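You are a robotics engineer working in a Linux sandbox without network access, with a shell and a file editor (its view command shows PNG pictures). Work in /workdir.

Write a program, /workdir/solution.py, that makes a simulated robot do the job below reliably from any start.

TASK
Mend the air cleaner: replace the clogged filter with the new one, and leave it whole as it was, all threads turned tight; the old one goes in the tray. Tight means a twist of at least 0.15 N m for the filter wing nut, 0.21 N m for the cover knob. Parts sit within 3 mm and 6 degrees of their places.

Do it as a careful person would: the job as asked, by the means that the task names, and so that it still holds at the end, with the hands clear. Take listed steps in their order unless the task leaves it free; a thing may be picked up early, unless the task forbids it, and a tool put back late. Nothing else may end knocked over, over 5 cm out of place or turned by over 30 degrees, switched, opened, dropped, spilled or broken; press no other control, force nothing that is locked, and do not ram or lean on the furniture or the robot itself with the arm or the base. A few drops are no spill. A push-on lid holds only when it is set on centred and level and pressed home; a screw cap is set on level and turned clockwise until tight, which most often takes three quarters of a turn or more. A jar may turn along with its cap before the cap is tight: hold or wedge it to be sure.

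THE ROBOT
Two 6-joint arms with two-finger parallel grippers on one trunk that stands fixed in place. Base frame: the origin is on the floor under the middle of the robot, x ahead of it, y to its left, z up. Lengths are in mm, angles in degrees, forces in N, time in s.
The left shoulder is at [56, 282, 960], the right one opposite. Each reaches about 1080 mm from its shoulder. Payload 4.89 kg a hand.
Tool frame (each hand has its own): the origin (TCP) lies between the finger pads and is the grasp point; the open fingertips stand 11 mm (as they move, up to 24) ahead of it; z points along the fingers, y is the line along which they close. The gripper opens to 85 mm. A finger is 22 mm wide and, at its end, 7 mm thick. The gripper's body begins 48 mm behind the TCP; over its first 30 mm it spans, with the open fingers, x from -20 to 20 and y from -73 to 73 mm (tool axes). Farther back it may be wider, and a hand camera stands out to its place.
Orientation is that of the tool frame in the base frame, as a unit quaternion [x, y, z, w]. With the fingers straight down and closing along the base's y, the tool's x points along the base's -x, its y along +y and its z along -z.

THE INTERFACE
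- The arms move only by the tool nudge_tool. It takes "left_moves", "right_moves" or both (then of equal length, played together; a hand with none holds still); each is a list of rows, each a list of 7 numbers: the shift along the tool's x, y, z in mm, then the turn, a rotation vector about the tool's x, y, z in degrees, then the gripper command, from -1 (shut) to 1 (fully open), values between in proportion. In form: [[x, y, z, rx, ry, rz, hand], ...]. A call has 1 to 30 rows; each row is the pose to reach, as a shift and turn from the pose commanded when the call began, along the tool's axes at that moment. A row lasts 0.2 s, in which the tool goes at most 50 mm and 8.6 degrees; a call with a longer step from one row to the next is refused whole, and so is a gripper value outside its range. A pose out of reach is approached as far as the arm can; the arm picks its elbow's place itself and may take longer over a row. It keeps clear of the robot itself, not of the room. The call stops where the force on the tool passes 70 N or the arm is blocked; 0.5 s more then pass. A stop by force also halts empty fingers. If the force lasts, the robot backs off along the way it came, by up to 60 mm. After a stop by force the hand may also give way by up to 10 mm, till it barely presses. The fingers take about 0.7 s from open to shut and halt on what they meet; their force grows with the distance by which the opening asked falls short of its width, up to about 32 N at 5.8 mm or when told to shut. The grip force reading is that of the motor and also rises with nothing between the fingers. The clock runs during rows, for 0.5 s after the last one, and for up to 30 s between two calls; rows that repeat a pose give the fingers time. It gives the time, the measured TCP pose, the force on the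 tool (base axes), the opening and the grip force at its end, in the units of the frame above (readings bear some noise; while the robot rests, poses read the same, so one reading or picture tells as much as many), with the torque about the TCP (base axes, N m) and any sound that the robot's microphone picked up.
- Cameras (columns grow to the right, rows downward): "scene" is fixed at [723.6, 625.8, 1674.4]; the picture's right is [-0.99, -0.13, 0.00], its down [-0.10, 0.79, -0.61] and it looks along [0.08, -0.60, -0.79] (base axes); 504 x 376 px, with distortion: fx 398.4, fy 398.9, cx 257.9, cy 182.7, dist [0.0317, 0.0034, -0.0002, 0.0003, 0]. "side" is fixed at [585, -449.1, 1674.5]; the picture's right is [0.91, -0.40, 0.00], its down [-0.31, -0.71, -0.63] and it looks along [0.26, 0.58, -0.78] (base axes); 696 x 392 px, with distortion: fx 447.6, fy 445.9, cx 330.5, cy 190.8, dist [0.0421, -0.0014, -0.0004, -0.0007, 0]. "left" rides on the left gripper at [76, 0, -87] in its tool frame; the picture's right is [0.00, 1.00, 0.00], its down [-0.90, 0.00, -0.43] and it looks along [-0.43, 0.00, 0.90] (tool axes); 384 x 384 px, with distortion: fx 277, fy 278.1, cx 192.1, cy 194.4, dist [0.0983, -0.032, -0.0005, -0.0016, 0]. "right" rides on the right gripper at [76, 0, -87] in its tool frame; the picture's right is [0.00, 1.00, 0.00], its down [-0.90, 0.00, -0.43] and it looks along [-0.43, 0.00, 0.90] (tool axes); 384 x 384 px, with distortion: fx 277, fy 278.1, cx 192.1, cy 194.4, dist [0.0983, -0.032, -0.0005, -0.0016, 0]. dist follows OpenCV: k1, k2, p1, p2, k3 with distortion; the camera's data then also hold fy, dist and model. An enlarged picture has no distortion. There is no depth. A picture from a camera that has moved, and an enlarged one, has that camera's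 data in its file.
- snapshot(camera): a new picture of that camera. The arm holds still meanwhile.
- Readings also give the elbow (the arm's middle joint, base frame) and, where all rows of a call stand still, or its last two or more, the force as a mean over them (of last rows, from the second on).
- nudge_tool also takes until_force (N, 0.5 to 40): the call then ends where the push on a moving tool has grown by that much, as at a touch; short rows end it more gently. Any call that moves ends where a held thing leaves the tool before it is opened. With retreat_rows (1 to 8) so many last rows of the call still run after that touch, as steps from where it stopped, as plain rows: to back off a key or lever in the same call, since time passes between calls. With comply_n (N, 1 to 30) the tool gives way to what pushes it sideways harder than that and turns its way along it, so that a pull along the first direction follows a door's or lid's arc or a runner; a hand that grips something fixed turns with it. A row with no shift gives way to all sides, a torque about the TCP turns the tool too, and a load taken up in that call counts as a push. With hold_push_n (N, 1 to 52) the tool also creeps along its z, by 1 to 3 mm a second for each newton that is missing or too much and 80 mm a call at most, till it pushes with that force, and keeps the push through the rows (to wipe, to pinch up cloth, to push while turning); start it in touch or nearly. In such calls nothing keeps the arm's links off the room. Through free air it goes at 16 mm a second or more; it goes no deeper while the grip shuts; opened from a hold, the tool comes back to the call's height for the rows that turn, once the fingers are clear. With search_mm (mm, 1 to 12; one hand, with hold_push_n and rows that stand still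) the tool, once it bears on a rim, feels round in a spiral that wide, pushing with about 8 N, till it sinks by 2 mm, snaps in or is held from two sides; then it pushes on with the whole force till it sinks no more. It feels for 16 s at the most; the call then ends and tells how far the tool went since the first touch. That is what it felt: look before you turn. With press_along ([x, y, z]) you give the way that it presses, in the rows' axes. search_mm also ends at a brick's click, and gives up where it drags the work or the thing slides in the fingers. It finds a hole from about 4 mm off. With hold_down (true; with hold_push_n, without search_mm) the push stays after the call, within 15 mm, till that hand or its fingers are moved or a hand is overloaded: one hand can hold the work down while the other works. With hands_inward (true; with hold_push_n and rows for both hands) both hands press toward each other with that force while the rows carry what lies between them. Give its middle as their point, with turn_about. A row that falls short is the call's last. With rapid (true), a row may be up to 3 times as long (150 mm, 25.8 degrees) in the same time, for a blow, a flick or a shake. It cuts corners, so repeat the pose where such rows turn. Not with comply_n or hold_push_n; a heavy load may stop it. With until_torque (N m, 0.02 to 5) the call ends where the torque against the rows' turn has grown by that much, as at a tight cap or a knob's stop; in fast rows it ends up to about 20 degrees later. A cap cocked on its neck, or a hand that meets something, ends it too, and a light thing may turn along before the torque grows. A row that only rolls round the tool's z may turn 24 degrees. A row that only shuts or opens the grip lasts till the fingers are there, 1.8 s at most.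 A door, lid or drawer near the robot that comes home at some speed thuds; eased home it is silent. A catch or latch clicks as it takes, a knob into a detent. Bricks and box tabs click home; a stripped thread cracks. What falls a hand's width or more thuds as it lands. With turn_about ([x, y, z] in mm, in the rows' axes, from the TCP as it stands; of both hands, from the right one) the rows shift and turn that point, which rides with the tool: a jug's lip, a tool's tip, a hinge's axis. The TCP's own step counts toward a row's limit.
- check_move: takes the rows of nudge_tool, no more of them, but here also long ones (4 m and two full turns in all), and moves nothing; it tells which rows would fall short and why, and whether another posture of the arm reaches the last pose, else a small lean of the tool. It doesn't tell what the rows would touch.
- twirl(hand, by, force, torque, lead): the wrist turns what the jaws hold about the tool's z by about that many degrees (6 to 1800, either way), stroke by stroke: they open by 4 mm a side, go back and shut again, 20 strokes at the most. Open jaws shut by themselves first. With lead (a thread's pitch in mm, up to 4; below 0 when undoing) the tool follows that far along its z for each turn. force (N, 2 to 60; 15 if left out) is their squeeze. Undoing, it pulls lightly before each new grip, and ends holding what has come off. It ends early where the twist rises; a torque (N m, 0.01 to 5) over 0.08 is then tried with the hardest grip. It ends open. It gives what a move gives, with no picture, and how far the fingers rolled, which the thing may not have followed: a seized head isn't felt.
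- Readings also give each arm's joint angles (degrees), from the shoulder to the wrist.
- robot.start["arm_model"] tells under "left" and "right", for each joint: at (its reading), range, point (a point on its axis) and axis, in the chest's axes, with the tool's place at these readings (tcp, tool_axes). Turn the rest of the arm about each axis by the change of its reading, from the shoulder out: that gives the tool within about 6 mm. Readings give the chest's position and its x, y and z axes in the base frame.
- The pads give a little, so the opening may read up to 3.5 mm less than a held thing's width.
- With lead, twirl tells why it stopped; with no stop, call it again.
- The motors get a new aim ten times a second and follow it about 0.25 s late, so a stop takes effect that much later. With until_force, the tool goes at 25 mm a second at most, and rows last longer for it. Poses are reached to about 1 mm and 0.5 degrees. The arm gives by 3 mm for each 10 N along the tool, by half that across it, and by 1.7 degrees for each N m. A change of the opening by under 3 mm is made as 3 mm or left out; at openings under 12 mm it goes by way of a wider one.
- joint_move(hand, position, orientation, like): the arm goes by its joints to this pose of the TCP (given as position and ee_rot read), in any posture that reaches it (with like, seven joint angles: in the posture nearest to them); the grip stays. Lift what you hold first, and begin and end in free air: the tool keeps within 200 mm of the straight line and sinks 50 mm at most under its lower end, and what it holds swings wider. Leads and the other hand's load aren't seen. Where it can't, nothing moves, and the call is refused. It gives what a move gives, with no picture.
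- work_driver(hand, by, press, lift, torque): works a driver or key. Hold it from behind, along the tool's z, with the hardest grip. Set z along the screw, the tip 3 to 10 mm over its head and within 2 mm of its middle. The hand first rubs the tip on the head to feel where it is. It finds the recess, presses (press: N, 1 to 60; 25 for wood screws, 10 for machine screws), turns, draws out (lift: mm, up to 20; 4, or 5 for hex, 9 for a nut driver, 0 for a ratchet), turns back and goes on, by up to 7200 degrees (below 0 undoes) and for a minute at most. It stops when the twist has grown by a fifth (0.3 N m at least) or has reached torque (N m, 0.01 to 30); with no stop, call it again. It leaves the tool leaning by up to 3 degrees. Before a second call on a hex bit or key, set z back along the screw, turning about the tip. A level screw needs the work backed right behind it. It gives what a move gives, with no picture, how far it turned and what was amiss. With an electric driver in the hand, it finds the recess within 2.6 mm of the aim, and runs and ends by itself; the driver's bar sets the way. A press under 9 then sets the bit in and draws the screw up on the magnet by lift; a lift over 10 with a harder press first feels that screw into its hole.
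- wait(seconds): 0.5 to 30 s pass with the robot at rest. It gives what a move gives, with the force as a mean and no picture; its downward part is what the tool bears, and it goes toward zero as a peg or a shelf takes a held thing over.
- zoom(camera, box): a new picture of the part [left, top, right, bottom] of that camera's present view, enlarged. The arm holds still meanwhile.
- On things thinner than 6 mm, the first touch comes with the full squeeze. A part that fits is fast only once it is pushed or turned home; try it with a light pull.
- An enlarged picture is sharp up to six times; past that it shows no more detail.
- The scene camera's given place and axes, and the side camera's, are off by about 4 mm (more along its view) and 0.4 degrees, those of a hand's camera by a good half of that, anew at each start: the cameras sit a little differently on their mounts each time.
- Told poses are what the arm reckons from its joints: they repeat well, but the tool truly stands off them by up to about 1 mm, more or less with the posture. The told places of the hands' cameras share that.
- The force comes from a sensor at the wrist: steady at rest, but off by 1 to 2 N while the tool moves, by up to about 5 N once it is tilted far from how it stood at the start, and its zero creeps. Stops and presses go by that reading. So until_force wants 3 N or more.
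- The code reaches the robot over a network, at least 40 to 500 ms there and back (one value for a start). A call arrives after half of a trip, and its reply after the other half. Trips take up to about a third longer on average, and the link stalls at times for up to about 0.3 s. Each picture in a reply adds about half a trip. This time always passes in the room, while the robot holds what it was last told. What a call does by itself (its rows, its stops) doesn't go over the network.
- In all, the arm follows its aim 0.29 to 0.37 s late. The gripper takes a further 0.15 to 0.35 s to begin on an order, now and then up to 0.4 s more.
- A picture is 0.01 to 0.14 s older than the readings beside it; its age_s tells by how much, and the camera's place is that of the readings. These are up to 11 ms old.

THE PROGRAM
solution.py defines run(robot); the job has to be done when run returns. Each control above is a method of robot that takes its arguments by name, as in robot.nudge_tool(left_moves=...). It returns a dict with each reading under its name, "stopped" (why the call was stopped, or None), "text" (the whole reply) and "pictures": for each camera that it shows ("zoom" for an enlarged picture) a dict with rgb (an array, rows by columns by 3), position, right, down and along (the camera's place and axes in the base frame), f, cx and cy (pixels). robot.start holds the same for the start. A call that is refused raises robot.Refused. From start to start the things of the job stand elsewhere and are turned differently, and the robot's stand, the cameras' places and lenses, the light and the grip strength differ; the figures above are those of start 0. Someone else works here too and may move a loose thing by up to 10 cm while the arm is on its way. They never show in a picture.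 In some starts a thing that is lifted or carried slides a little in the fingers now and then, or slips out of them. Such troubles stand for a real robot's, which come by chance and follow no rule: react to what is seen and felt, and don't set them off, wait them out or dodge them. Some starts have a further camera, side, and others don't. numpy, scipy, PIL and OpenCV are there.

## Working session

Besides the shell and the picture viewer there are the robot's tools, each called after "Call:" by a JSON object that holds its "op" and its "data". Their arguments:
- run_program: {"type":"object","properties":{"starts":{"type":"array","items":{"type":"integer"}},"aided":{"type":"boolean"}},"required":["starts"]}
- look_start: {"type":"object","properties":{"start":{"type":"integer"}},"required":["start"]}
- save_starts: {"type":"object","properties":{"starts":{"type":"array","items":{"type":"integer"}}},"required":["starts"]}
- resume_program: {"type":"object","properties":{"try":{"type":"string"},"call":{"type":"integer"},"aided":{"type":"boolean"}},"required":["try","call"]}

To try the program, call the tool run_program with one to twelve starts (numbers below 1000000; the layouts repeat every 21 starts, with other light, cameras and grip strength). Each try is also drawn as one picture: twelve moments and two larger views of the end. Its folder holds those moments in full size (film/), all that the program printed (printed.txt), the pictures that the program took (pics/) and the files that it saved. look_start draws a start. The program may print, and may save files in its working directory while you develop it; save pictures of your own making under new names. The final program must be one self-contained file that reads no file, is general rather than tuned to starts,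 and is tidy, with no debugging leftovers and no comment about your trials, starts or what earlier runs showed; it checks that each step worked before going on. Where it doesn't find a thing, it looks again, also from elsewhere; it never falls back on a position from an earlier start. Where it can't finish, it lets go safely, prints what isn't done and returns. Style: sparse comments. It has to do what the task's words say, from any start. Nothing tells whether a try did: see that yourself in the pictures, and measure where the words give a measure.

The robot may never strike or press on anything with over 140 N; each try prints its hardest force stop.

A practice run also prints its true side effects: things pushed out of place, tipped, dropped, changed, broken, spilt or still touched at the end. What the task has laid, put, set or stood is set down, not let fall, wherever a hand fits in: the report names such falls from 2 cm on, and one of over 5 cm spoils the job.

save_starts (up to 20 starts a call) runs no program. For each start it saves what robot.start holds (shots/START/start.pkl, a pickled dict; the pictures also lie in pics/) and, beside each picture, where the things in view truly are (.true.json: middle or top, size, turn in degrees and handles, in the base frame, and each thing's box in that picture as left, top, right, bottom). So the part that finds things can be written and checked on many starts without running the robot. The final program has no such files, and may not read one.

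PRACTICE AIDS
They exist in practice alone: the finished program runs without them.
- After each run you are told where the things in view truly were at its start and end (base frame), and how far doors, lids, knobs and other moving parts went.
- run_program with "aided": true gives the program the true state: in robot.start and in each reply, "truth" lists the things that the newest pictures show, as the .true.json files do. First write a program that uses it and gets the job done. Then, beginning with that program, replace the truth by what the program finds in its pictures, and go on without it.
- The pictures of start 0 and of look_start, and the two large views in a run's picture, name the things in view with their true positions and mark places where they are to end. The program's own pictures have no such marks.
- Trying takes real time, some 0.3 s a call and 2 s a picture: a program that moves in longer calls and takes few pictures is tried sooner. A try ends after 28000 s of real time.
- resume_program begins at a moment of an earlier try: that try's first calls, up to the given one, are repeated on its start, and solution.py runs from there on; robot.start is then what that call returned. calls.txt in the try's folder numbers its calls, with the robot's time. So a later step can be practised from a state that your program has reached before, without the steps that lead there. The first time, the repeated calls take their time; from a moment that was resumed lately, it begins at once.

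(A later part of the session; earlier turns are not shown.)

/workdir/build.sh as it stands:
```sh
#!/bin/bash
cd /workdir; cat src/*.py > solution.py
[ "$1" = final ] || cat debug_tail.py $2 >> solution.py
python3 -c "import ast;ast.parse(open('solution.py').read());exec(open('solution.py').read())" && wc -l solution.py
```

Call:
{"op": "run_program", "data": {"starts": [2,3,5,6,11,13,19,201], "aided": true}}

```text
start 2: the program ran to its end; ended at 1052 s after 527 calls; force stops 0; side effects: none; picture: runs/034_start2/film.png
truly, at the start (base frame, mm): new filter middle [847.0, -95.0, 765.0], turned 7.0 degrees; air cleaner cover middle [820.0, -150.0, 893.0], turned -90.0 degrees; cover knob middle [820.0, -150.0, 943.0], turned -90.0 degrees; scrap pan top [802.0, -274.0, 744.0], turned 116.0 degrees
truly, at the end (base frame, mm): new filter middle [820.0, -150.0, 883.0], turned 78.0 degrees; air cleaner cover middle [821.0, -150.0, 893.0], turned -90.0 degrees; cover knob middle [820.0, -150.0, 943.0], turned 12.0 degrees; clogged filter middle [802.0, -276.0, 769.0], turned -90.0 degrees; scrap pan top [802.0, -274.0, 744.0], turned 116.0 degrees
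536 Trying again: the wing nut slipped out of the fingers.
669 Trying again: the wing nut isn't where it was.
1044 The air cleaner is whole again, with the new filter; the clogged one is in the tray.
cpu 142

start 3: the program ran to its end; ended at 940 s after 522 calls; force stops 0; side effects: none; picture: runs/034_start3/film.png
truly, at the start (base frame, mm): new filter middle [764.0, 85.0, 765.0], turned -9.0 degrees; air cleaner cover middle [820.0, 250.0, 893.0], turned -90.0 degrees; cover knob middle [820.0, 250.0, 943.0], turned -90.0 degrees; scrap pan top [860.0, -60.0, 744.0], turned -90.0 degrees
truly, at the end (base frame, mm): new filter middle [820.0, 250.0, 883.0], turned -74.0 degrees; air cleaner cover middle [820.0, 251.0, 893.0], turned -91.0 degrees; filter wing nut middle [820.0, 250.0, 917.0], turned 50.0 degrees; cover knob middle [820.0, 250.0, 943.0], turned -78.0 degrees; clogged filter middle [861.0, -64.0, 769.0], turned -82.0 degrees; scrap pan top [860.0, -60.0, 744.0], turned -90.0 degrees
464 Trying again: the new filter slipped out of the fingers.
536 Trying again: the wing nut slipped out of the fingers.
592 searched wing nut
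931 The air cleaner is whole again, with the new filter; the clogged one is in the tray.
cpu 43

start 5: the program ran to its end; ended at 1102 s after 534 calls; force stops 0; side effects: none; picture: runs/034_start5/film.png
truly, at the start (base frame, mm): new filter middle [800.0, 95.0, 765.0], turned 165.0 degrees; air cleaner cover middle [820.0, 200.0, 893.0], turned -90.0 degrees; cover knob middle [820.0, 200.0, 943.0], turned -90.0 degrees; scrap pan top [860.0, -110.0, 744.0], turned -90.0 degrees
truly, at the end (base frame, mm): new filter middle [821.0, 200.0, 883.0], turned 150.0 degrees; air cleaner cover middle [820.0, 200.0, 893.0], turned -90.0 degrees; filter wing nut middle [820.0, 200.0, 917.0], turned -41.0 degrees; cover knob middle [820.0, 200.0, 943.0], turned 156.0 degrees; clogged filter middle [860.0, -110.0, 769.0], turned -90.0 degrees; scrap pan top [860.0, -110.0, 744.0], turned -90.0 degrees
176 Trying again: the knob slipped out of the fingers.
642 Trying again: the wing nut slipped out of the fingers.
678 Trying again: the wing nut isn't where it was.
1090 The air cleaner is whole again, with the new filter; the clogged one is in the tray.
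cpu 55

start 6: the program ran to its end; ended at 988 s after 522 calls; force stops 0; side effects: none; picture: runs/034_start6/film.png
truly, at the start (base frame, mm): new filter middle [753.0, -22.0, 765.0], turned -36.0 degrees; air cleaner cover middle [820.0, 100.0, 893.0], turned -90.0 degrees; cover knob middle [820.0, 100.0, 943.0], turned -90.0 degrees; scrap pan top [860.0, -210.0, 744.0], turned -90.0 degrees
truly, at the end (base frame, mm): new filter middle [821.0, 100.0, 883.0], turned -37.0 degrees; air cleaner cover middle [820.0, 100.0, 893.0], turned -90.0 degrees; filter wing nut middle [820.0, 100.0, 917.0], turned 139.0 degrees; cover knob middle [820.0, 100.0, 943.0], turned -79.0 degrees; clogged filter middle [857.0, -210.0, 769.0], turned -90.0 degrees; scrap pan top [860.0, -210.0, 744.0], turned -90.0 degrees
514 Trying again: the wing nut slipped out of the fingers.
594 Trying again: the wing nut isn't where it was.
979 The air cleaner is whole again, with the new filter; the clogged one is in the tray.
cpu 85

start 11: the program ran to its end; ended at 1044 s after 533 calls; force stops 0; side effects: none; picture: runs/034_start11/film.png
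truly, at the start (base frame, mm): new filter middle [802.0, 2.0, 765.0], turned 4.0 degrees; air cleaner cover middle [820.0, 50.0, 893.0], turned -90.0 degrees; cover knob middle [820.0, 50.0, 943.0], turned -90.0 degrees; scrap pan top [676.0, -172.0, 744.0], turned -176.0 degrees
truly, at the end (base frame, mm): new filter middle [820.0, 50.0, 883.0], turned -27.0 degrees; air cleaner cover middle [821.0, 50.0, 893.0], turned -90.0 degrees; filter wing nut middle [820.0, 50.0, 917.0], turned 162.0 degrees; cover knob middle [820.0, 50.0, 943.0], turned 13.0 degrees; clogged filter middle [677.0, -172.0, 769.0], turned -90.0 degrees; scrap pan top [676.0, -172.0, 744.0], turned -176.0 degrees
491 Trying again: the wing nut slipped out of the fingers.
580 Trying again: the wing nut isn't where it was.
603 Trying again: the wing nut isn't where it was.
1035 The air cleaner is whole again, with the new filter; the clogged one is in the tray.
cpu 118

start 13: the program ran to its end; ended at 928 s after 514 calls; force stops 0; side effects: none; picture: runs/034_start13/film.png
truly, at the start (base frame, mm): new filter middle [743.0, 32.0, 765.0], turned 56.0 degrees; air cleaner cover middle [820.0, 150.0, 893.0], turned -90.0 degrees; cover knob middle [820.0, 150.0, 943.0], turned -90.0 degrees; scrap pan top [766.0, -136.0, 744.0], turned -110.0 degrees
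truly, at the end (base frame, mm): new filter middle [821.0, 150.0, 883.0], turned 34.0 degrees; air cleaner cover middle [821.0, 150.0, 893.0], turned -90.0 degrees; filter wing nut middle [820.0, 150.0, 917.0], turned -40.0 degrees; cover knob middle [820.0, 150.0, 943.0], turned 17.0 degrees; clogged filter middle [756.0, -137.0, 769.0], turned -89.0 degrees; scrap pan top [766.0, -136.0, 744.0], turned -110.0 degrees
417 Trying again: the new filter slipped out of the fingers.
493 Trying again: the wing nut slipped out of the fingers.
920 The air cleaner is whole again, with the new filter; the clogged one is in the tray.
cpu 40

start 19: the program ran to its end; ended at 937 s after 478 calls; force stops 0; side effects: none; picture: runs/034_start19/film.png
truly, at the start (base frame, mm): new filter middle [783.0, 154.0, 765.0], turned -103.0 degrees; air cleaner cover middle [820.0, 200.0, 893.0], turned -90.0 degrees; cover knob middle [820.0, 200.0, 943.0], turned -90.0 degrees; scrap pan top [865.0, 3.0, 744.0], turned -4.0 degrees
truly, at the end (base frame, mm): new filter middle [820.0, 199.0, 883.0], turned -117.0 degrees; air cleaner cover middle [820.0, 199.0, 893.0], turned -91.0 degrees; filter wing nut middle [820.0, 200.0, 917.0], turned 50.0 degrees; cover knob middle [820.0, 200.0, 943.0], turned 14.0 degrees; clogged filter middle [846.0, 3.0, 769.0], turned -90.0 degrees; scrap pan top [865.0, 3.0, 744.0], turned -4.0 degrees
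521 Trying again: the wing nut slipped out of the fingers.
928 The air cleaner is whole again, with the new filter; the clogged one is in the tray.
cpu 37

start 201: the program ran to its end; ended at 974 s after 484 calls; force stops 0; side effects: none; picture: runs/034_start201/film.png
truly, at the start (base frame, mm): new filter middle [750.0, 206.0, 765.0], turned 71.0 degrees; air cleaner cover middle [820.0, 200.0, 893.0], turned -90.0 degrees; cover knob middle [820.0, 200.0, 943.0], turned -90.0 degrees; scrap pan top [744.0, -37.0, 744.0], turned -112.0 degrees
truly, at the end (base frame, mm): new filter middle [820.0, 200.0, 883.0], turned 75.0 degrees; air cleaner cover middle [820.0, 200.0, 893.0], turned -84.0 degrees; filter wing nut middle [820.0, 200.0, 917.0], turned -40.0 degrees; cover knob middle [820.0, 200.0, 943.0], turned 11.0 degrees; clogged filter middle [745.0, -36.0, 769.0], turned -90.0 degrees; scrap pan top [744.0, -37.0, 744.0], turned -112.0 degrees
532 Trying again: the wing nut slipped out of the fingers.
966 The air cleaner is whole again, with the new filter; the clogged one is in the tray.
cpu 37
```

```bash
cd /workdir; for r in 034_start11 034_start5 032_start205 034_start13; do echo == $r; grep -B7 "TIGHT" runs/$r/trace.txt | cut -c1-150 | sed 's/play [lr] //'; done; tail -5 runs/034_start11/printed.txt; ls runs/034_start11
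```

```text
== 034_start11
 812.9     1 [821.1  49.8 932.7 -19.3   0. ] at [820.7  50.6 933.4] -17 w 16.8 Fz 2.9 Mz 0.22 [-0.1  3. ]  
 813.9     1 [821.1  49.8 932.7 -25.3   0. ] at [820.6  50.5 933.3] -23 w 16.8 Fz 3.0 Mz 0.24 [0.2 2.7]  
 814.9     1 [821.1  49.8 932.7 -31.3   0. ] at [820.9  50.5 933.2] -29 w 16.8 Fz 1.0 Mz 0.28 [1.5 3.3]  
 815.9     1 [821.1  49.8 932.7 -37.3   0. ] at [820.8  50.5 933.2] -35 w 16.8 Fz 2.0 Mz 0.38 [0.7 3.4]  
 816.9     1 [821.1  49.8 932.7 -43.3   0. ] at [820.7  50.5 933.2] -41 w 16.8 Fz 1.6 Mz 0.43 [0.1 3. ]  
 817.8     1 [821.1  49.8 932.7 -49.3   0. ] at [820.7  50.5 933.2] -47 w 16.8 Fz 0.8 Mz 0.52 [1.9 2.9]  
 819.4     1 [821.1  49.8 932.7 -49.3   0. ] at [821.4  49.8 933. ] -48 w 50.0 Fz 1.1 Mz 0.0 [-0.6  0.1]  
 819.4 TIGHT wing nut
--
1012.4     1 [821.1  49.8 957.6 114.6   0. ] at [821.2  49.8 958.2] 118 w 32.0 Fz 3.7 Mz 0.28 [-0.9 -0.4]  
1013.3     1 [821.1  49.8 957.6 108.6   0. ] at [821.1  49.8 958.1] 112 w 32.0 Fz 4.1 Mz 0.35 [ 0.  -0.2]  
1014.3     1 [821.1  49.8 957.6 102.6   0. ] at [820.9  49.8 957.8] 105 w 31.6 Fz 1.4 Mz 0.23 [ 0.6 -0.1]  
1015.3     1 [821.1  49.8 957.6  96.6   0. ] at [820.9  49.8 957.7] 100 w 31.2 Fz 1.0 Mz 0.34 [ 0.7 -1.2]  
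1016.3     1 [821.1  49.8 957.6  90.6   0. ] at [820.8  49.8 957.7] 94 w 31.2 Fz 1.6 Mz 0.44 [ 0.3 -0.6]  
1017.3     1 [821.1  49.8 957.6  84.6   0. ] at [820.7  49.9 957.7] 88 w 31.2 Fz 1.7 Mz 0.54 [-1.3 -0.2]  
1018.7     1 [821.1  49.8 957.6  84.6   0. ] at [820.7  49.9 957.7] 87 w 52.0 Fz 1.3 Mz 0.01 [-0.5 -0.4]  
1018.7 TIGHT knob
== 034_start5
 887.4     1 [820.  200.2 933.9 -41.6   0. ] at [820.1 200.2 933.6] -41 w 16.8 Fz 0.6 Mz 0.23 [-0.5 -0.2]  
 888.5     1 [820.  200.2 933.9 -47.6   0. ] at [820.1 200.3 933.5] -47 w 16.8 Fz 0.1 Mz 0.17 [-0.4 -0.2]  
 889.6     1 [820.  200.2 933.9 -53.6   0. ] at [820.3 200.1 933.5] -53 w 16.8 Fz 0.0 Mz 0.26 [-0.1 -1. ]  
 890.7     1 [820.  200.2 933.9 -59.6   0. ] at [820.3 200.1 933.5] -59 w 16.8 Fz 1.0 Mz 0.33 [-0.8 -0.2]  
 891.7     1 [820.  200.2 933.9 -65.6   0. ] at [820.3 200.1 933.5] -65 w 16.8 Fz 0.5 Mz 0.43 [1.2 0.8]  
 892.8     1 [820.  200.2 933.9 -71.6   0. ] at [820.4 200.1 933.5] -71 w 17.2 Fz 1.2 Mz 0.53 [-1.1 -0.1]  
 894.4     1 [820.  200.2 933.9 -71.6   0. ] at [820.4 200.1 933.5] -72 w 50.2 Fz 0.3 Mz 0.0 [-0.5  0.5]  
 894.4 TIGHT wing nut
--
1070.5     1 [820.  200.2 959.1 105.7   0. ] at [820.  200.2 959.7] 107 w 31.7 Fz 1.0 Mz 0.4 [-1.4  0.4]  
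1071.6     1 [820.  200.2 959.1  99.7   0. ] at [820.1 200.2 959.4] 101 w 32.0 Fz 0.3 Mz 0.38 [-0.4  0.1]  
1072.7     1 [820.  200.2 959.1  93.7   0. ] at [820.1 200.3 959.2] 95 w 31.7 Fz 0.0 Mz 0.32 [0.1 0.3]  
1073.7     1 [820.  200.2 959.1  87.7   0. ] at [820.2 200.5 959. ] 89 w 31.7 Fz 0.1 Mz 0.24 [-0.6  0.4]  
1074.9     1 [820.  200.2 959.1  81.7   0. ] at [820.3 200.6 959. ] 83 w 31.4 Fz 0.9 Mz 0.31 [-1.3  0.5]  
1075.9     1 [820.  200.2 959.1  75.7   0. ] at [820.3 200.5 959. ] 77 w 31.4 Fz -0.3 Mz 0.49 [3.4 1.8]  
1077.5     1 [820.  200.2 959.1  75.7   0. ] at [820.3 200.4 959. ] 76 w 52.1 Fz -0.4 Mz -0.02 [-0.2  0.7]  
1077.5 TIGHT knob
== 032_start205
 767.2     1 [820.8 150.9 934.1 -46.1   0. ] at [821.2 149.  934.6] -45 w 16.8 Fz 0.2 Mz 0.26 [-2.3 -2.6]  
 768.3     1 [820.8 150.9 934.1 -52.1   0. ] at [820.7 149.3 934.6] -51 w 16.8 Fz 0.9 Mz 0.26 [-2.6 -2.9]  
 769.5     1 [820.8 150.9 934.1 -58.1   0. ] at [820.6 149.7 934.4] -57 w 16.8 Fz 0.6 Mz 0.33 [-1.7 -2.9]  
 770.6     1 [820.8 150.9 934.1 -64.1   0. ] at [820.5 149.7 934.4] -63 w 16.8 Fz 1.4 Mz 0.43 [-2.2 -2.8]  
 772.0     1 [820.8 150.9 934.1 -70.1   0. ] at [820.5 149.7 934.4] -68 w 17.2 Fz 0.6 Mz 0.46 [-1.8 -3. ]  
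 773.1     1 [820.8 150.9 934.1 -76.1   0. ] at [820.4 149.8 934.4] -74 w 17.2 Fz 0.8 Mz 0.59 [-1.5 -3.7]  
 774.9     1 [820.8 150.9 934.1 -76.1   0. ] at [821.1 151.1 934.3] -75 w 49.9 Fz 0.3 Mz 0.0 [0.2 0. ]  
 774.9 TIGHT wing nut
--
 996.3     1 [820.8 150.9 958.7 113.2   0. ] at [820.  150.4 959.3] 114 w 31.9 Fz 2.5 Mz 0.3 [-4.1 -0.4]  
 997.5     1 [820.8 150.9 958.7 107.2   0. ] at [820.  150.4 959.3] 108 w 31.9 Fz 2.5 Mz 0.4 [-3.6 -1.1]  
 998.6     1 [820.8 150.9 958.7 101.2   0. ] at [820.1 150.3 959. ] 102 w 31.6 Fz 2.2 Mz 0.36 [-2.7 -1.5]  
 999.8     1 [820.8 150.9 958.7  95.2   0. ] at [820.2 150.1 958.8] 96 w 31.6 Fz 1.2 Mz 0.25 [-1.9 -2.4]  
1000.9     1 [820.8 150.9 958.7  89.2   0. ] at [820.4 151.  958.7] 90 w 31.2 Fz 1.6 Mz 0.34 [-4.3 -0.4]  
1002.0     1 [820.8 150.9 958.7  83.2   0. ] at [820.5 150.9 958.7] 85 w 31.2 Fz 1.4 Mz 0.48 [-4.8 -1. ]  
1004.5     1 [820.8 150.9 958.7  83.2   0. ] at [820.5 150.9 958.7] 84 w 52.0 Fz 0.6 Mz 0.01 [ 0.3 -0.2]  
1004.5 TIGHT knob
== 034_start13
 710.0     1 [820.1 149.3 933.5 -42.1   0. ] at [819.9 150.5 933.6] -40 w 16.3 Fz -0.2 Mz 0.25 [2.  2.6]  
 710.9     1 [820.1 149.3 933.5 -48.1   0. ] at [819.6 150.5 933.7] -46 w 16.7 Fz 0.0 Mz 0.29 [1.8 2.8]  
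 711.8     1 [820.1 149.3 933.5 -54.1   0. ] at [819.7 150.7 933.7] -52 w 16.7 Fz 0.4 Mz 0.23 [1.1 6.2]  
 712.8     1 [820.1 149.3 933.5 -60.1   0. ] at [819.8 150.4 933.8] -58 w 16.7 Fz 0.0 Mz 0.37 [2.5 1.9]  
 713.7     1 [820.1 149.3 933.5 -66.1   0. ] at [819.8 150.5 933.7] -64 w 16.7 Fz -0.2 Mz 0.47 [3.7 2.4]  
 714.8     1 [820.1 149.3 933.5 -72.1   0. ] at [819.9 150.5 933.7] -70 w 17.3 Fz 0.0 Mz 0.56 [5.  3.4]  
 716.7     1 [820.1 149.3 933.5 -72.1   0. ] at [819.9 150.4 933.8] -70 w 50.0 Fz 0.4 Mz -0.01 [0.5 0.2]  
 716.7 TIGHT wing nut
--
 896.3     1 [820.1 149.3 958.7 120.8   0. ] at [820.6 149.5 959.4] 124 w 32.0 Fz 1.3 Mz 0.21 [0.2 1.5]  
 897.2     1 [820.1 149.3 958.7 114.8   0. ] at [820.5 149.5 959.3] 118 w 32.0 Fz 1.2 Mz 0.24 [1.1 0. ]  
 898.2     1 [820.1 149.3 958.7 108.8   0. ] at [820.4 149.4 959.3] 112 w 32.0 Fz 1.9 Mz 0.35 [-0.2 -0.2]  
 899.1     1 [820.1 149.3 958.7 102.8   0. ] at [820.3 149.4 959.2] 106 w 31.6 Fz 1.7 Mz 0.38 [-0.4  0.7]  
 900.0     1 [820.1 149.3 958.7  96.8   0. ] at [820.8 149.2 958.8] 100 w 31.3 Fz -0.4 Mz 0.29 [ 0.1 -0.3]  
 901.0     1 [820.1 149.3 958.7  90.8   0. ] at [820.6 149.3 958.8] 94 w 31.3 Fz -0.1 Mz 0.49 [-0.8 -0.2]  
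 902.3     1 [820.1 149.3 958.7  90.8   0. ] at [820.6 149.3 958.8] 93 w 52.0 Fz -0.6 Mz -0.01 [ 0.2 -0.7]  
 902.3 TIGHT knob
491 Trying again: the wing nut slipped out of the fingers.
580 Trying again: the wing nut isn't where it was.
603 Trying again: the wing nut isn't where it was.
1035 The air cleaner is whole again, with the new filter; the clogged one is in the tray.
cpu 118
calls.txt
film
film.png
log.pkl
pics
printed.txt
solution.py
trace.txt
```

```bash
cd /workdir; ./build.sh final; awk 'length>120' solution.py; grep -n -E "open\(|pickle|truth|_say|import" solution.py; cp solution.py final_v2.py; cp -r src src_v3; python3 -m pyflakes solution.py 2>&1 | head
```

```text
1274 solution.py
6:import functools
7:import itertools
8:from typing import NamedTuple
10:import cv2
11:import numpy as np
12:from scipy.spatial import ConvexHull
13:from scipy.spatial.transform import Rotation as Rot
python3.13: No module named pyflakes
```

Call:
{"op": "run_program", "data": {"starts": [312,313,314,315,316,317,318,319,320,321,322,323]}}

```text
start 312: the program ran to its end; ended at 795 s after 442 calls; force stops 0; side effects: none; picture: runs/035_start312/film.png
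truly, at the start (base frame, mm): new filter middle [815.0, 87.0, 765.0], turned -32.0 degrees; air cleaner cover middle [820.0, 250.0, 893.0], turned -90.0 degrees; cover knob middle [820.0, 250.0, 943.0], turned -90.0 degrees; scrap pan top [860.0, -60.0, 744.0], turned -90.0 degrees
truly, at the end (base frame, mm): new filter middle [820.0, 250.0, 883.0], turned -32.0 degrees; air cleaner cover middle [821.0, 251.0, 893.0], turned -89.0 degrees; cover knob middle [820.0, 250.0, 943.0], turned 15.0 degrees; clogged filter middle [861.0, -60.0, 769.0], turned -90.0 degrees; scrap pan top [860.0, -60.0, 744.0], turned -90.0 degrees
The air cleaner is whole again, with the new filter; the clogged one is in the tray.

start 313: the program ran to its end; ended at 910 s after 465 calls; force stops 0; side effects: none; picture: runs/035_start313/film.png
truly, at the start (base frame, mm): new filter middle [783.0, 155.0, 765.0], turned -103.0 degrees; air cleaner cover middle [820.0, 200.0, 893.0], turned -90.0 degrees; cover knob middle [820.0, 200.0, 943.0], turned -90.0 degrees; scrap pan top [865.0, 3.0, 744.0], turned -4.0 degrees
truly, at the end (base frame, mm): new filter middle [820.0, 201.0, 883.0], turned -119.0 degrees; air cleaner cover middle [821.0, 200.0, 893.0], turned -90.0 degrees; cover knob middle [820.0, 200.0, 943.0], turned 12.0 degrees; clogged filter middle [844.0, 3.0, 769.0], turned -90.0 degrees; scrap pan top [865.0, 3.0, 744.0], turned -4.0 degrees
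The air cleaner is whole again, with the new filter; the clogged one is in the tray.

start 314: the program ran to its end; ended at 975 s after 519 calls; force stops 0; side effects: none; picture: runs/035_start314/film.png
truly, at the start (base frame, mm): new filter middle [821.0, -50.0, 765.0], turned -82.0 degrees; air cleaner cover middle [820.0, 100.0, 893.0], turned -90.0 degrees; cover knob middle [820.0, 100.0, 943.0], turned -90.0 degrees; scrap pan top [860.0, -210.0, 744.0], turned -90.0 degrees
truly, at the end (base frame, mm): new filter middle [821.0, 100.0, 883.0], turned -69.0 degrees; air cleaner cover middle [820.0, 100.0, 893.0], turned -96.0 degrees; filter wing nut middle [820.0, 100.0, 917.0], turned -38.0 degrees; cover knob middle [820.0, 100.0, 943.0], turned 25.0 degrees; clogged filter middle [858.0, -210.0, 769.0], turned -83.0 degrees; scrap pan top [860.0, -210.0, 744.0], turned -90.0 degrees
Trying again: the knob slipped out of the fingers.
Trying again: the new filter slipped out of the fingers.
Trying again: the wing nut slipped out of the fingers.
Trying again: the wing nut slipped out of the fingers.
The air cleaner is whole again, with the new filter; the clogged one is in the tray.

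start 315: the program ran to its end; ended at 782 s after 437 calls; force stops 0; side effects: none; picture: runs/035_start315/film.png
truly, at the start (base frame, mm): new filter middle [664.0, 53.0, 765.0], turned -56.0 degrees; air cleaner cover middle [820.0, 150.0, 893.0], turned -90.0 degrees; cover knob middle [820.0, 150.0, 943.0], turned -90.0 degrees; scrap pan top [799.0, -69.0, 744.0], turned 74.0 degrees
truly, at the end (base frame, mm): new filter middle [820.0, 150.0, 883.0], turned -56.0 degrees; air cleaner cover middle [821.0, 149.0, 893.0], turned -90.0 degrees; cover knob middle [820.0, 150.0, 943.0], turned 12.0 degrees; clogged filter middle [800.0, -67.0, 769.0], turned -90.0 degrees; scrap pan top [799.0, -69.0, 744.0], turned 74.0 degrees
The air cleaner is whole again, with the new filter; the clogged one is in the tray.

start 316: the program ran to its end; ended at 861 s after 460 calls; force stops 0; side effects: none; picture: runs/035_start316/film.png
truly, at the start (base frame, mm): new filter middle [818.0, 72.0, 765.0], turned 129.0 degrees; air cleaner cover middle [820.0, 150.0, 893.0], turned -90.0 degrees; cover knob middle [820.0, 150.0, 943.0], turned -90.0 degrees; scrap pan top [860.0, -160.0, 744.0], turned -90.0 degrees
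truly, at the end (base frame, mm): new filter middle [821.0, 150.0, 883.0], turned 80.0 degrees; air cleaner cover middle [820.0, 149.0, 893.0], turned -90.0 degrees; cover knob middle [820.0, 150.0, 943.0], turned 19.0 degrees; clogged filter middle [861.0, -159.0, 769.0], turned -90.0 degrees; scrap pan top [860.0, -160.0, 744.0], turned -90.0 degrees
Trying again: the new filter slipped out of the fingers.
The air cleaner is whole again, with the new filter; the clogged one is in the tray.

start 317: the program ran to its end; ended at 884 s after 457 calls; force stops 0; side effects: none; picture: runs/035_start317/film.png
truly, at the start (base frame, mm): new filter middle [847.0, -95.0, 765.0], turned 7.0 degrees; air cleaner cover middle [820.0, -150.0, 893.0], turned -90.0 degrees; cover knob middle [820.0, -150.0, 943.0], turned -90.0 degrees; scrap pan top [802.0, -274.0, 744.0], turned 116.0 degrees
truly, at the end (base frame, mm): new filter middle [820.0, -150.0, 883.0], turned 82.0 degrees; air cleaner cover middle [820.0, -150.0, 893.0], turned -89.0 degrees; cover knob middle [820.0, -150.0, 943.0], turned 13.0 degrees; clogged filter middle [800.0, -274.0, 769.0], turned -90.0 degrees; scrap pan top [802.0, -274.0, 744.0], turned 116.0 degrees
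The air cleaner is whole again, with the new filter; the clogged one is in the tray.

start 318: the program ran to its end; ended at 869 s after 456 calls; force stops 0; side effects: none; picture: runs/035_start318/film.png
truly, at the start (base frame, mm): new filter middle [765.0, 85.0, 765.0], turned -9.0 degrees; air cleaner cover middle [820.0, 250.0, 893.0], turned -90.0 degrees; cover knob middle [820.0, 250.0, 943.0], turned -90.0 degrees; scrap pan top [860.0, -60.0, 744.0], turned -90.0 degrees
truly, at the end (base frame, mm): new filter middle [821.0, 250.0, 883.0], turned -9.0 degrees; air cleaner cover middle [820.0, 250.0, 893.0], turned -90.0 degrees; cover knob middle [820.0, 250.0, 943.0], turned 14.0 degrees; clogged filter middle [861.0, -61.0, 769.0], turned -90.0 degrees; scrap pan top [860.0, -60.0, 744.0], turned -90.0 degrees
The air cleaner is whole again, with the new filter; the clogged one is in the tray.

start 319: the program ran to its end; ended at 813 s after 431 calls; force stops 0; side effects: none; picture: runs/035_start319/film.png
truly, at the start (base frame, mm): new filter middle [759.0, 115.0, 765.0], turned 168.0 degrees; air cleaner cover middle [820.0, 250.0, 893.0], turned -90.0 degrees; cover knob middle [820.0, 250.0, 943.0], turned -90.0 degrees; scrap pan top [822.0, -27.0, 744.0], turned 41.0 degrees
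truly, at the end (base frame, mm): new filter middle [820.0, 250.0, 883.0], turned 167.0 degrees; air cleaner cover middle [820.0, 250.0, 893.0], turned -90.0 degrees; cover knob middle [820.0, 250.0, 943.0], turned 11.0 degrees; clogged filter middle [824.0, -27.0, 769.0], turned -90.0 degrees; scrap pan top [822.0, -27.0, 744.0], turned 41.0 degrees
The air cleaner is whole again, with the new filter; the clogged one is in the tray.

start 320: the program ran to its end; ended at 1055 s after 502 calls; force stops 0; side effects: none; picture: runs/035_start320/film.png
truly, at the start (base frame, mm): new filter middle [800.0, 95.0, 765.0], turned 165.0 degrees; air cleaner cover middle [820.0, 200.0, 893.0], turned -90.0 degrees; cover knob middle [820.0, 200.0, 943.0], turned -90.0 degrees; scrap pan top [860.0, -110.0, 744.0], turned -90.0 degrees
truly, at the end (base frame, mm): new filter middle [820.0, 200.0, 883.0], turned 136.0 degrees; air cleaner cover middle [820.0, 200.0, 893.0], turned -90.0 degrees; cover knob middle [820.0, 200.0, 943.0], turned 159.0 degrees; clogged filter middle [861.0, -110.0, 769.0], turned -90.0 degrees; scrap pan top [860.0, -110.0, 744.0], turned -90.0 degrees
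Trying again: the knob slipped out of the fingers.
Trying again: the new filter isn't where it was.
The air cleaner is whole again, with the new filter; the clogged one is in the tray.

start 321: the program ran to its end; ended at 922 s after 485 calls; force stops 0; side effects: none; picture: runs/035_start321/film.png
truly, at the start (base frame, mm): new filter middle [753.0, -22.0, 765.0], turned -36.0 degrees; air cleaner cover middle [820.0, 100.0, 893.0], turned -90.0 degrees; cover knob middle [820.0, 100.0, 943.0], turned -90.0 degrees; scrap pan top [860.0, -210.0, 744.0], turned -90.0 degrees
truly, at the end (base frame, mm): new filter middle [821.0, 100.0, 883.0], turned -38.0 degrees; air cleaner cover middle [820.0, 100.0, 893.0], turned -77.0 degrees; filter wing nut middle [820.0, 100.0, 917.0], turned -38.0 degrees; cover knob middle [820.0, 100.0, 943.0], turned 14.0 degrees; clogged filter middle [861.0, -211.0, 769.0], turned -90.0 degrees; scrap pan top [860.0, -210.0, 744.0], turned -90.0 degrees
Trying again: the wing nut slipped out of the fingers.
Trying again: the cover slipped out of the fingers.
The air cleaner is whole again, with the new filter; the clogged one is in the tray.

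start 322: the program ran to its end; ended at 895 s after 457 calls; force stops 0; side effects: none; picture: runs/035_start322/film.png
truly, at the start (base frame, mm): new filter middle [838.0, -19.0, 765.0], turned 30.0 degrees; air cleaner cover middle [820.0, 150.0, 893.0], turned -90.0 degrees; cover knob middle [820.0, 150.0, 943.0], turned -90.0 degrees; scrap pan top [860.0, -160.0, 744.0], turned -90.0 degrees
truly, at the end (base frame, mm): new filter middle [820.0, 150.0, 883.0], turned 30.0 degrees; air cleaner cover middle [821.0, 150.0, 893.0], turned -91.0 degrees; cover knob middle [820.0, 150.0, 943.0], turned 11.0 degrees; clogged filter middle [857.0, -162.0, 769.0], turned -89.0 degrees; scrap pan top [860.0, -160.0, 744.0], turned -90.0 degrees
The air cleaner is whole again, with the new filter; the clogged one is in the tray.

start 323: the program ran to its end; ended at 820 s after 436 calls; force stops 0; side effects: none; picture: runs/035_start323/film.png
truly, at the start (base frame, mm): new filter middle [737.0, 94.0, 765.0], turned -59.0 degrees; air cleaner cover middle [820.0, 200.0, 893.0], turned -90.0 degrees; cover knob middle [820.0, 200.0, 943.0], turned -90.0 degrees; scrap pan top [788.0, -35.0, 744.0], turned 162.0 degrees
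truly, at the end (base frame, mm): new filter middle [821.0, 200.0, 883.0], turned -59.0 degrees; air cleaner cover middle [821.0, 200.0, 893.0], turned -90.0 degrees; cover knob middle [820.0, 200.0, 943.0], turned 15.0 degrees; clogged filter middle [789.0, -33.0, 769.0], turned -90.0 degrees; scrap pan top [788.0, -35.0, 744.0], turned 162.0 degrees
The air cleaner is whole again, with the new filter; the clogged one is in the tray.
```

View /workdir/runs/035_start314/film.png

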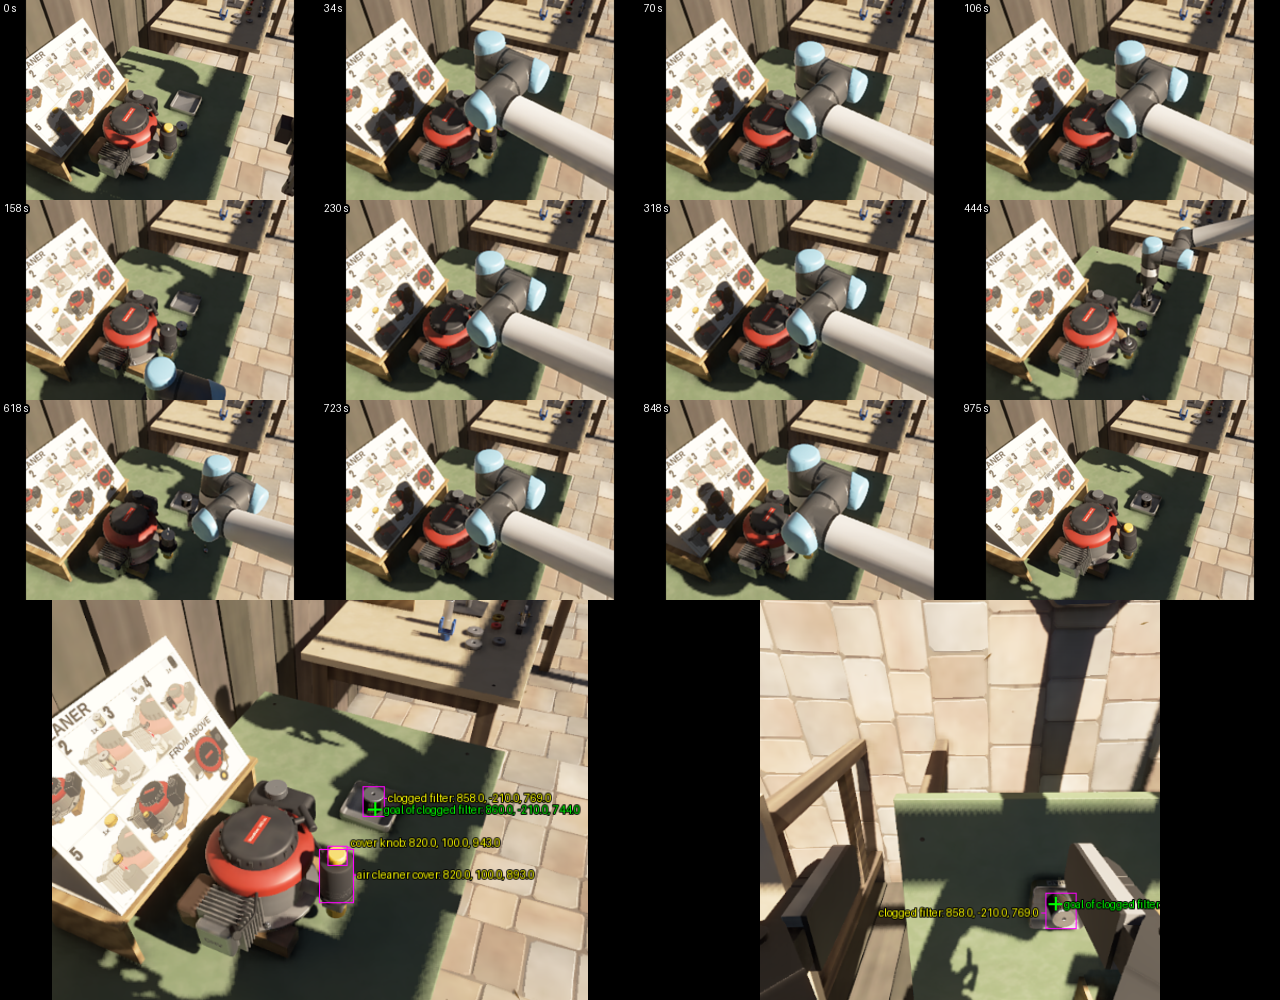

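View /workdir/runs/035_start313/film.png

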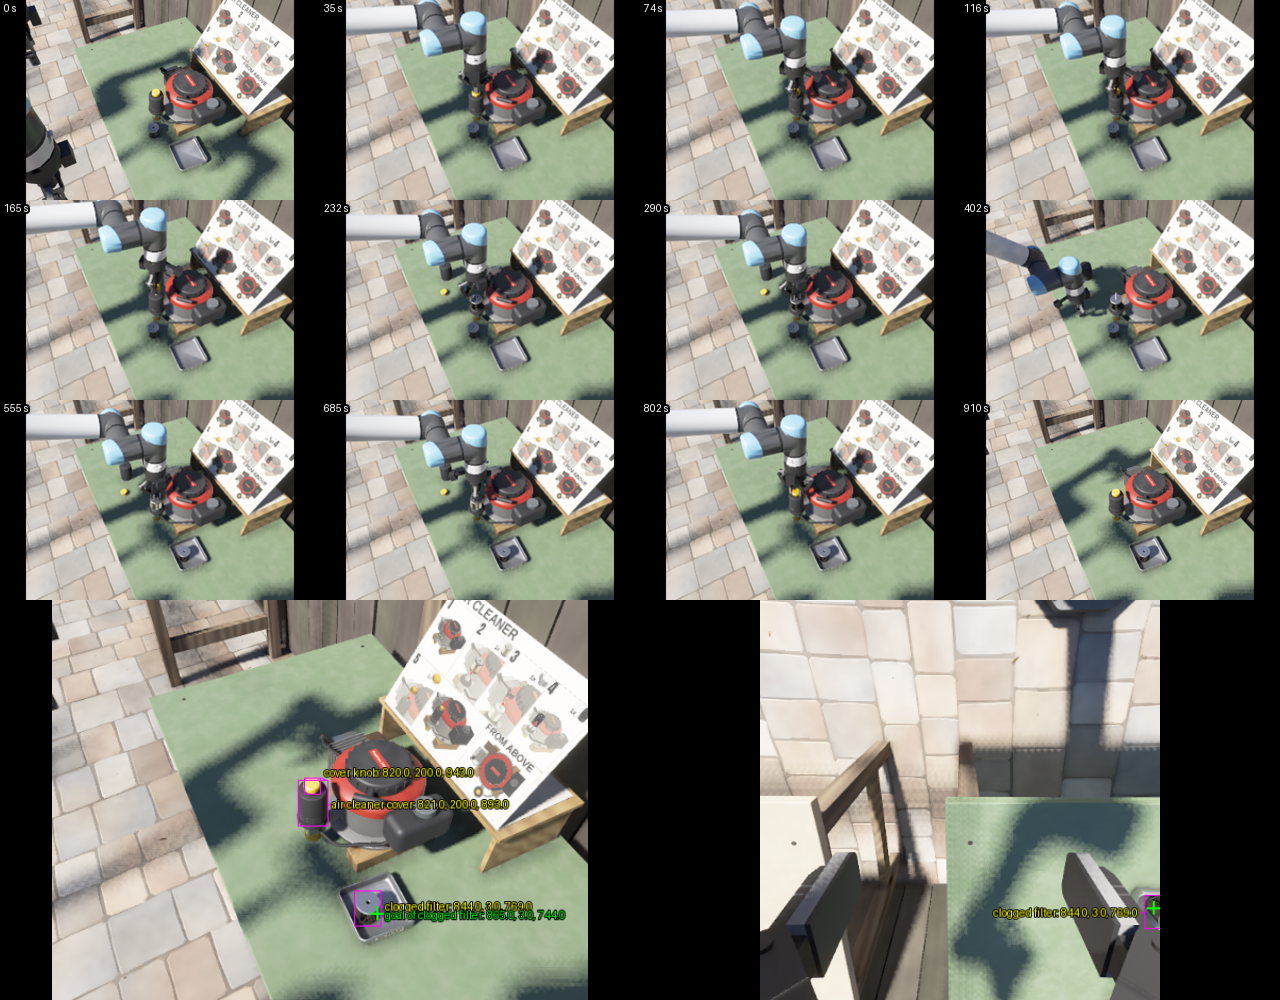

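Call:
{"op": "run_program", "data": {"starts": [324,325,326,327,328,329,330,331,332,333,334,335]}}

```text
start 324: the program ran to its end; ended at 994 s after 448 calls; force stops 0; side effects: none; picture: runs/036_start324/film.png
truly, at the start (base frame, mm): new filter middle [790.0, 21.0, 765.0], turned 167.0 degrees; air cleaner cover middle [820.0, 100.0, 893.0], turned -90.0 degrees; cover knob middle [820.0, 100.0, 943.0], turned -90.0 degrees; scrap pan top [860.0, -210.0, 744.0], turned -90.0 degrees
truly, at the end (base frame, mm): new filter middle [820.0, 99.0, 883.0], turned 135.0 degrees; air cleaner cover middle [820.0, 100.0, 893.0], turned -90.0 degrees; cover knob middle [820.0, 100.0, 943.0], turned 16.0 degrees; clogged filter middle [862.0, -211.0, 769.0], turned -89.0 degrees; scrap pan top [860.0, -210.0, 744.0], turned -90.0 degrees
The air cleaner is whole again, with the new filter; the clogged one is in the tray.

start 325: the program ran to its end; ended at 871 s after 465 calls; force stops 0; side effects: none; picture: runs/036_start325/film.png
truly, at the start (base frame, mm): new filter middle [667.0, -77.0, 765.0], turned -50.0 degrees; air cleaner cover middle [820.0, 150.0, 893.0], turned -90.0 degrees; cover knob middle [820.0, 150.0, 943.0], turned -90.0 degrees; scrap pan top [864.0, -64.0, 744.0], turned 1.0 degrees
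truly, at the end (base frame, mm): new filter middle [820.0, 149.0, 883.0], turned -50.0 degrees; air cleaner cover middle [821.0, 150.0, 893.0], turned -84.0 degrees; cover knob middle [820.0, 150.0, 943.0], turned 9.0 degrees; clogged filter middle [866.0, -62.0, 769.0], turned -97.0 degrees; scrap pan top [864.0, -64.0, 744.0], turned 1.0 degrees
Trying again: the clogged filter isn't where it was.
The air cleaner is whole again, with the new filter; the clogged one is in the tray.

start 326: the program ran to its end; ended at 841 s after 450 calls; force stops 0; side effects: none; picture: runs/036_start326/film.png
truly, at the start (base frame, mm): new filter middle [802.0, 2.0, 765.0], turned 4.0 degrees; air cleaner cover middle [820.0, 50.0, 893.0], turned -90.0 degrees; cover knob middle [820.0, 50.0, 943.0], turned -90.0 degrees; scrap pan top [676.0, -172.0, 744.0], turned -176.0 degrees; tray middle [676.0, -172.0, 752.0], turned -176.0 degrees
truly, at the end (base frame, mm): new filter middle [820.0, 50.0, 883.0], turned -43.0 degrees; air cleaner cover middle [820.0, 49.0, 893.0], turned -89.0 degrees; cover knob middle [820.0, 50.0, 943.0], turned 14.0 degrees; clogged filter middle [677.0, -171.0, 769.0], turned -90.0 degrees; scrap pan top [676.0, -172.0, 744.0], turned -176.0 degrees
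Trying again: the cover isn't where it was.
The air cleaner is whole again, with the new filter; the clogged one is in the tray.

start 327: the program ran to its end; ended at 910 s after 463 calls; force stops 0; side effects: none; picture: runs/036_start327/film.png
truly, at the start (base frame, mm): new filter middle [750.0, 206.0, 765.0], turned 71.0 degrees; air cleaner cover middle [820.0, 200.0, 893.0], turned -90.0 degrees; cover knob middle [820.0, 200.0, 943.0], turned -90.0 degrees; scrap pan top [744.0, -37.0, 744.0], turned -112.0 degrees
truly, at the end (base frame, mm): new filter middle [820.0, 200.0, 883.0], turned 72.0 degrees; air cleaner cover middle [820.0, 201.0, 893.0], turned -96.0 degrees; filter wing nut middle [820.0, 200.0, 917.0], turned -41.0 degrees; cover knob middle [820.0, 200.0, 943.0], turned 8.0 degrees; clogged filter middle [746.0, -35.0, 769.0], turned -90.0 degrees; scrap pan top [744.0, -37.0, 744.0], turned -112.0 degrees
Trying again: the wing nut slipped out of the fingers.
The air cleaner is whole again, with the new filter; the clogged one is in the tray.

start 328: the program ran to its end; ended at 791 s after 453 calls; force stops 0; side effects: none; picture: runs/036_start328/film.png
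truly, at the start (base frame, mm): new filter middle [743.0, 32.0, 765.0], turned 56.0 degrees; air cleaner cover middle [820.0, 150.0, 893.0], turned -90.0 degrees; cover knob middle [820.0, 150.0, 943.0], turned -90.0 degrees; scrap pan top [766.0, -136.0, 744.0], turned -110.0 degrees
truly, at the end (base frame, mm): new filter middle [821.0, 150.0, 883.0], turned 55.0 degrees; air cleaner cover middle [821.0, 150.0, 893.0], turned -90.0 degrees; cover knob middle [820.0, 150.0, 943.0], turned 5.0 degrees; clogged filter middle [756.0, -137.0, 769.0], turned -89.0 degrees; scrap pan top [766.0, -136.0, 744.0], turned -110.0 degrees
Trying again: the cover isn't where it was.
The air cleaner is whole again, with the new filter; the clogged one is in the tray.

start 329: the program ran to its end; ended at 871 s after 486 calls; force stops 0; side effects: none; picture: runs/036_start329/film.png
truly, at the start (base frame, mm): new filter middle [751.0, 36.0, 765.0], turned -178.0 degrees; air cleaner cover middle [820.0, 150.0, 893.0], turned -90.0 degrees; cover knob middle [820.0, 150.0, 943.0], turned -90.0 degrees; scrap pan top [825.0, -94.0, 744.0], turned -13.0 degrees
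truly, at the end (base frame, mm): new filter middle [821.0, 150.0, 883.0], turned -178.0 degrees; air cleaner cover middle [820.0, 151.0, 893.0], turned -90.0 degrees; filter wing nut middle [820.0, 150.0, 917.0], turned -38.0 degrees; cover knob middle [820.0, 150.0, 943.0], turned 11.0 degrees; clogged filter middle [826.0, -92.0, 769.0], turned -91.0 degrees; scrap pan top [825.0, -94.0, 744.0], turned -13.0 degrees
Trying again: the wing nut isn't where it was.
The air cleaner is whole again, with the new filter; the clogged one is in the tray.

start 330: the program ran to its end; ended at 962 s after 462 calls; force stops 0; side effects: none; picture: runs/036_start330/film.png
truly, at the start (base frame, mm): new filter middle [727.0, 99.0, 765.0], turned 163.0 degrees; air cleaner cover middle [820.0, 150.0, 893.0], turned -90.0 degrees; cover knob middle [820.0, 150.0, 943.0], turned -90.0 degrees; scrap pan top [860.0, -160.0, 744.0], turned -90.0 degrees
truly, at the end (base frame, mm): new filter middle [820.0, 149.0, 883.0], turned 164.0 degrees; air cleaner cover middle [820.0, 149.0, 893.0], turned -89.0 degrees; cover knob middle [820.0, 150.0, 943.0], turned 7.0 degrees; clogged filter middle [861.0, -163.0, 769.0], turned -89.0 degrees; scrap pan top [860.0, -160.0, 744.0], turned -90.0 degrees
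The air cleaner is whole again, with the new filter; the clogged one is in the tray.

start 331: the program ran to its end; ended at 849 s after 464 calls; force stops 0; side effects: none; picture: runs/036_start331/film.png
truly, at the start (base frame, mm): new filter middle [792.0, -50.0, 765.0], turned 176.0 degrees; air cleaner cover middle [820.0, 150.0, 893.0], turned -90.0 degrees; cover knob middle [820.0, 150.0, 943.0], turned -90.0 degrees; scrap pan top [860.0, -160.0, 744.0], turned -90.0 degrees
truly, at the end (base frame, mm): new filter middle [820.0, 150.0, 883.0], turned -168.0 degrees; air cleaner cover middle [821.0, 149.0, 893.0], turned -90.0 degrees; cover knob middle [820.0, 150.0, 943.0], turned -78.0 degrees; clogged filter middle [861.0, -161.0, 769.0], turned -90.0 degrees; scrap pan top [860.0, -160.0, 744.0], turned -90.0 degrees
The air cleaner is whole again, with the new filter; the clogged one is in the tray.

start 332: the program ran to its end; ended at 853 s after 458 calls; force stops 0; side effects: none; picture: runs/036_start332/film.png
truly, at the start (base frame, mm): new filter middle [784.0, -10.0, 765.0], turned -85.0 degrees; air cleaner cover middle [820.0, 150.0, 893.0], turned -90.0 degrees; cover knob middle [820.0, 150.0, 943.0], turned -90.0 degrees; scrap pan top [860.0, -160.0, 744.0], turned -90.0 degrees
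truly, at the end (base frame, mm): new filter middle [821.0, 150.0, 883.0], turned -85.0 degrees; air cleaner cover middle [821.0, 150.0, 893.0], turned -89.0 degrees; cover knob middle [820.0, 150.0, 943.0], turned 18.0 degrees; clogged filter middle [861.0, -163.0, 769.0], turned -90.0 degrees; scrap pan top [860.0, -160.0, 744.0], turned -90.0 degrees
The air cleaner is whole again, with the new filter; the clogged one is in the tray.

start 333: the program ran to its end; ended at 823 s after 450 calls; force stops 0; side effects: none; picture: runs/036_start333/film.png
truly, at the start (base frame, mm): new filter middle [815.0, 87.0, 765.0], turned -32.0 degrees; air cleaner cover middle [820.0, 250.0, 893.0], turned -90.0 degrees; cover knob middle [820.0, 250.0, 943.0], turned -90.0 degrees; scrap pan top [860.0, -60.0, 744.0], turned -90.0 degrees
truly, at the end (base frame, mm): new filter middle [820.0, 249.0, 883.0], turned -32.0 degrees; air cleaner cover middle [820.0, 250.0, 893.0], turned -90.0 degrees; cover knob middle [820.0, 250.0, 943.0], turned 6.0 degrees; clogged filter middle [860.0, -61.0, 769.0], turned -90.0 degrees; scrap pan top [860.0, -60.0, 744.0], turned -90.0 degrees
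The air cleaner is whole again, with the new filter; the clogged one is in the tray.

start 334: the program ran to its end; ended at 842 s after 493 calls; force stops 0; side effects: none; picture: runs/036_start334/film.png
truly, at the start (base frame, mm): new filter middle [783.0, 155.0, 765.0], turned -103.0 degrees; air cleaner cover middle [820.0, 200.0, 893.0], turned -90.0 degrees; cover knob middle [820.0, 200.0, 943.0], turned -90.0 degrees; scrap pan top [865.0, 3.0, 744.0], turned -4.0 degrees
truly, at the end (base frame, mm): new filter middle [820.0, 200.0, 883.0], turned -118.0 degrees; air cleaner cover middle [821.0, 200.0, 893.0], turned -90.0 degrees; cover knob middle [820.0, 200.0, 943.0], turned 15.0 degrees; clogged filter middle [840.0, 4.0, 769.0], turned -90.0 degrees; scrap pan top [865.0, 3.0, 744.0], turned -4.0 degrees
Trying again: the wing nut slipped out of the fingers.
The air cleaner is whole again, with the new filter; the clogged one is in the tray.

start 335: the program ran to its end; ended at 911 s after 452 calls; force stops 0; side effects: none; picture: runs/036_start335/film.png
truly, at the start (base frame, mm): new filter middle [821.0, -50.0, 765.0], turned -82.0 degrees; air cleaner cover middle [820.0, 100.0, 893.0], turned -90.0 degrees; cover knob middle [820.0, 100.0, 943.0], turned -90.0 degrees; scrap pan top [860.0, -210.0, 744.0], turned -90.0 degrees
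truly, at the end (base frame, mm): new filter middle [820.0, 100.0, 883.0], turned -82.0 degrees; air cleaner cover middle [820.0, 100.0, 893.0], turned -96.0 degrees; cover knob middle [820.0, 100.0, 943.0], turned 17.0 degrees; clogged filter middle [859.0, -210.0, 769.0], turned -84.0 degrees; scrap pan top [860.0, -210.0, 744.0], turned -90.0 degrees
The air cleaner is whole again, with the new filter; the clogged one is in the tray.
```

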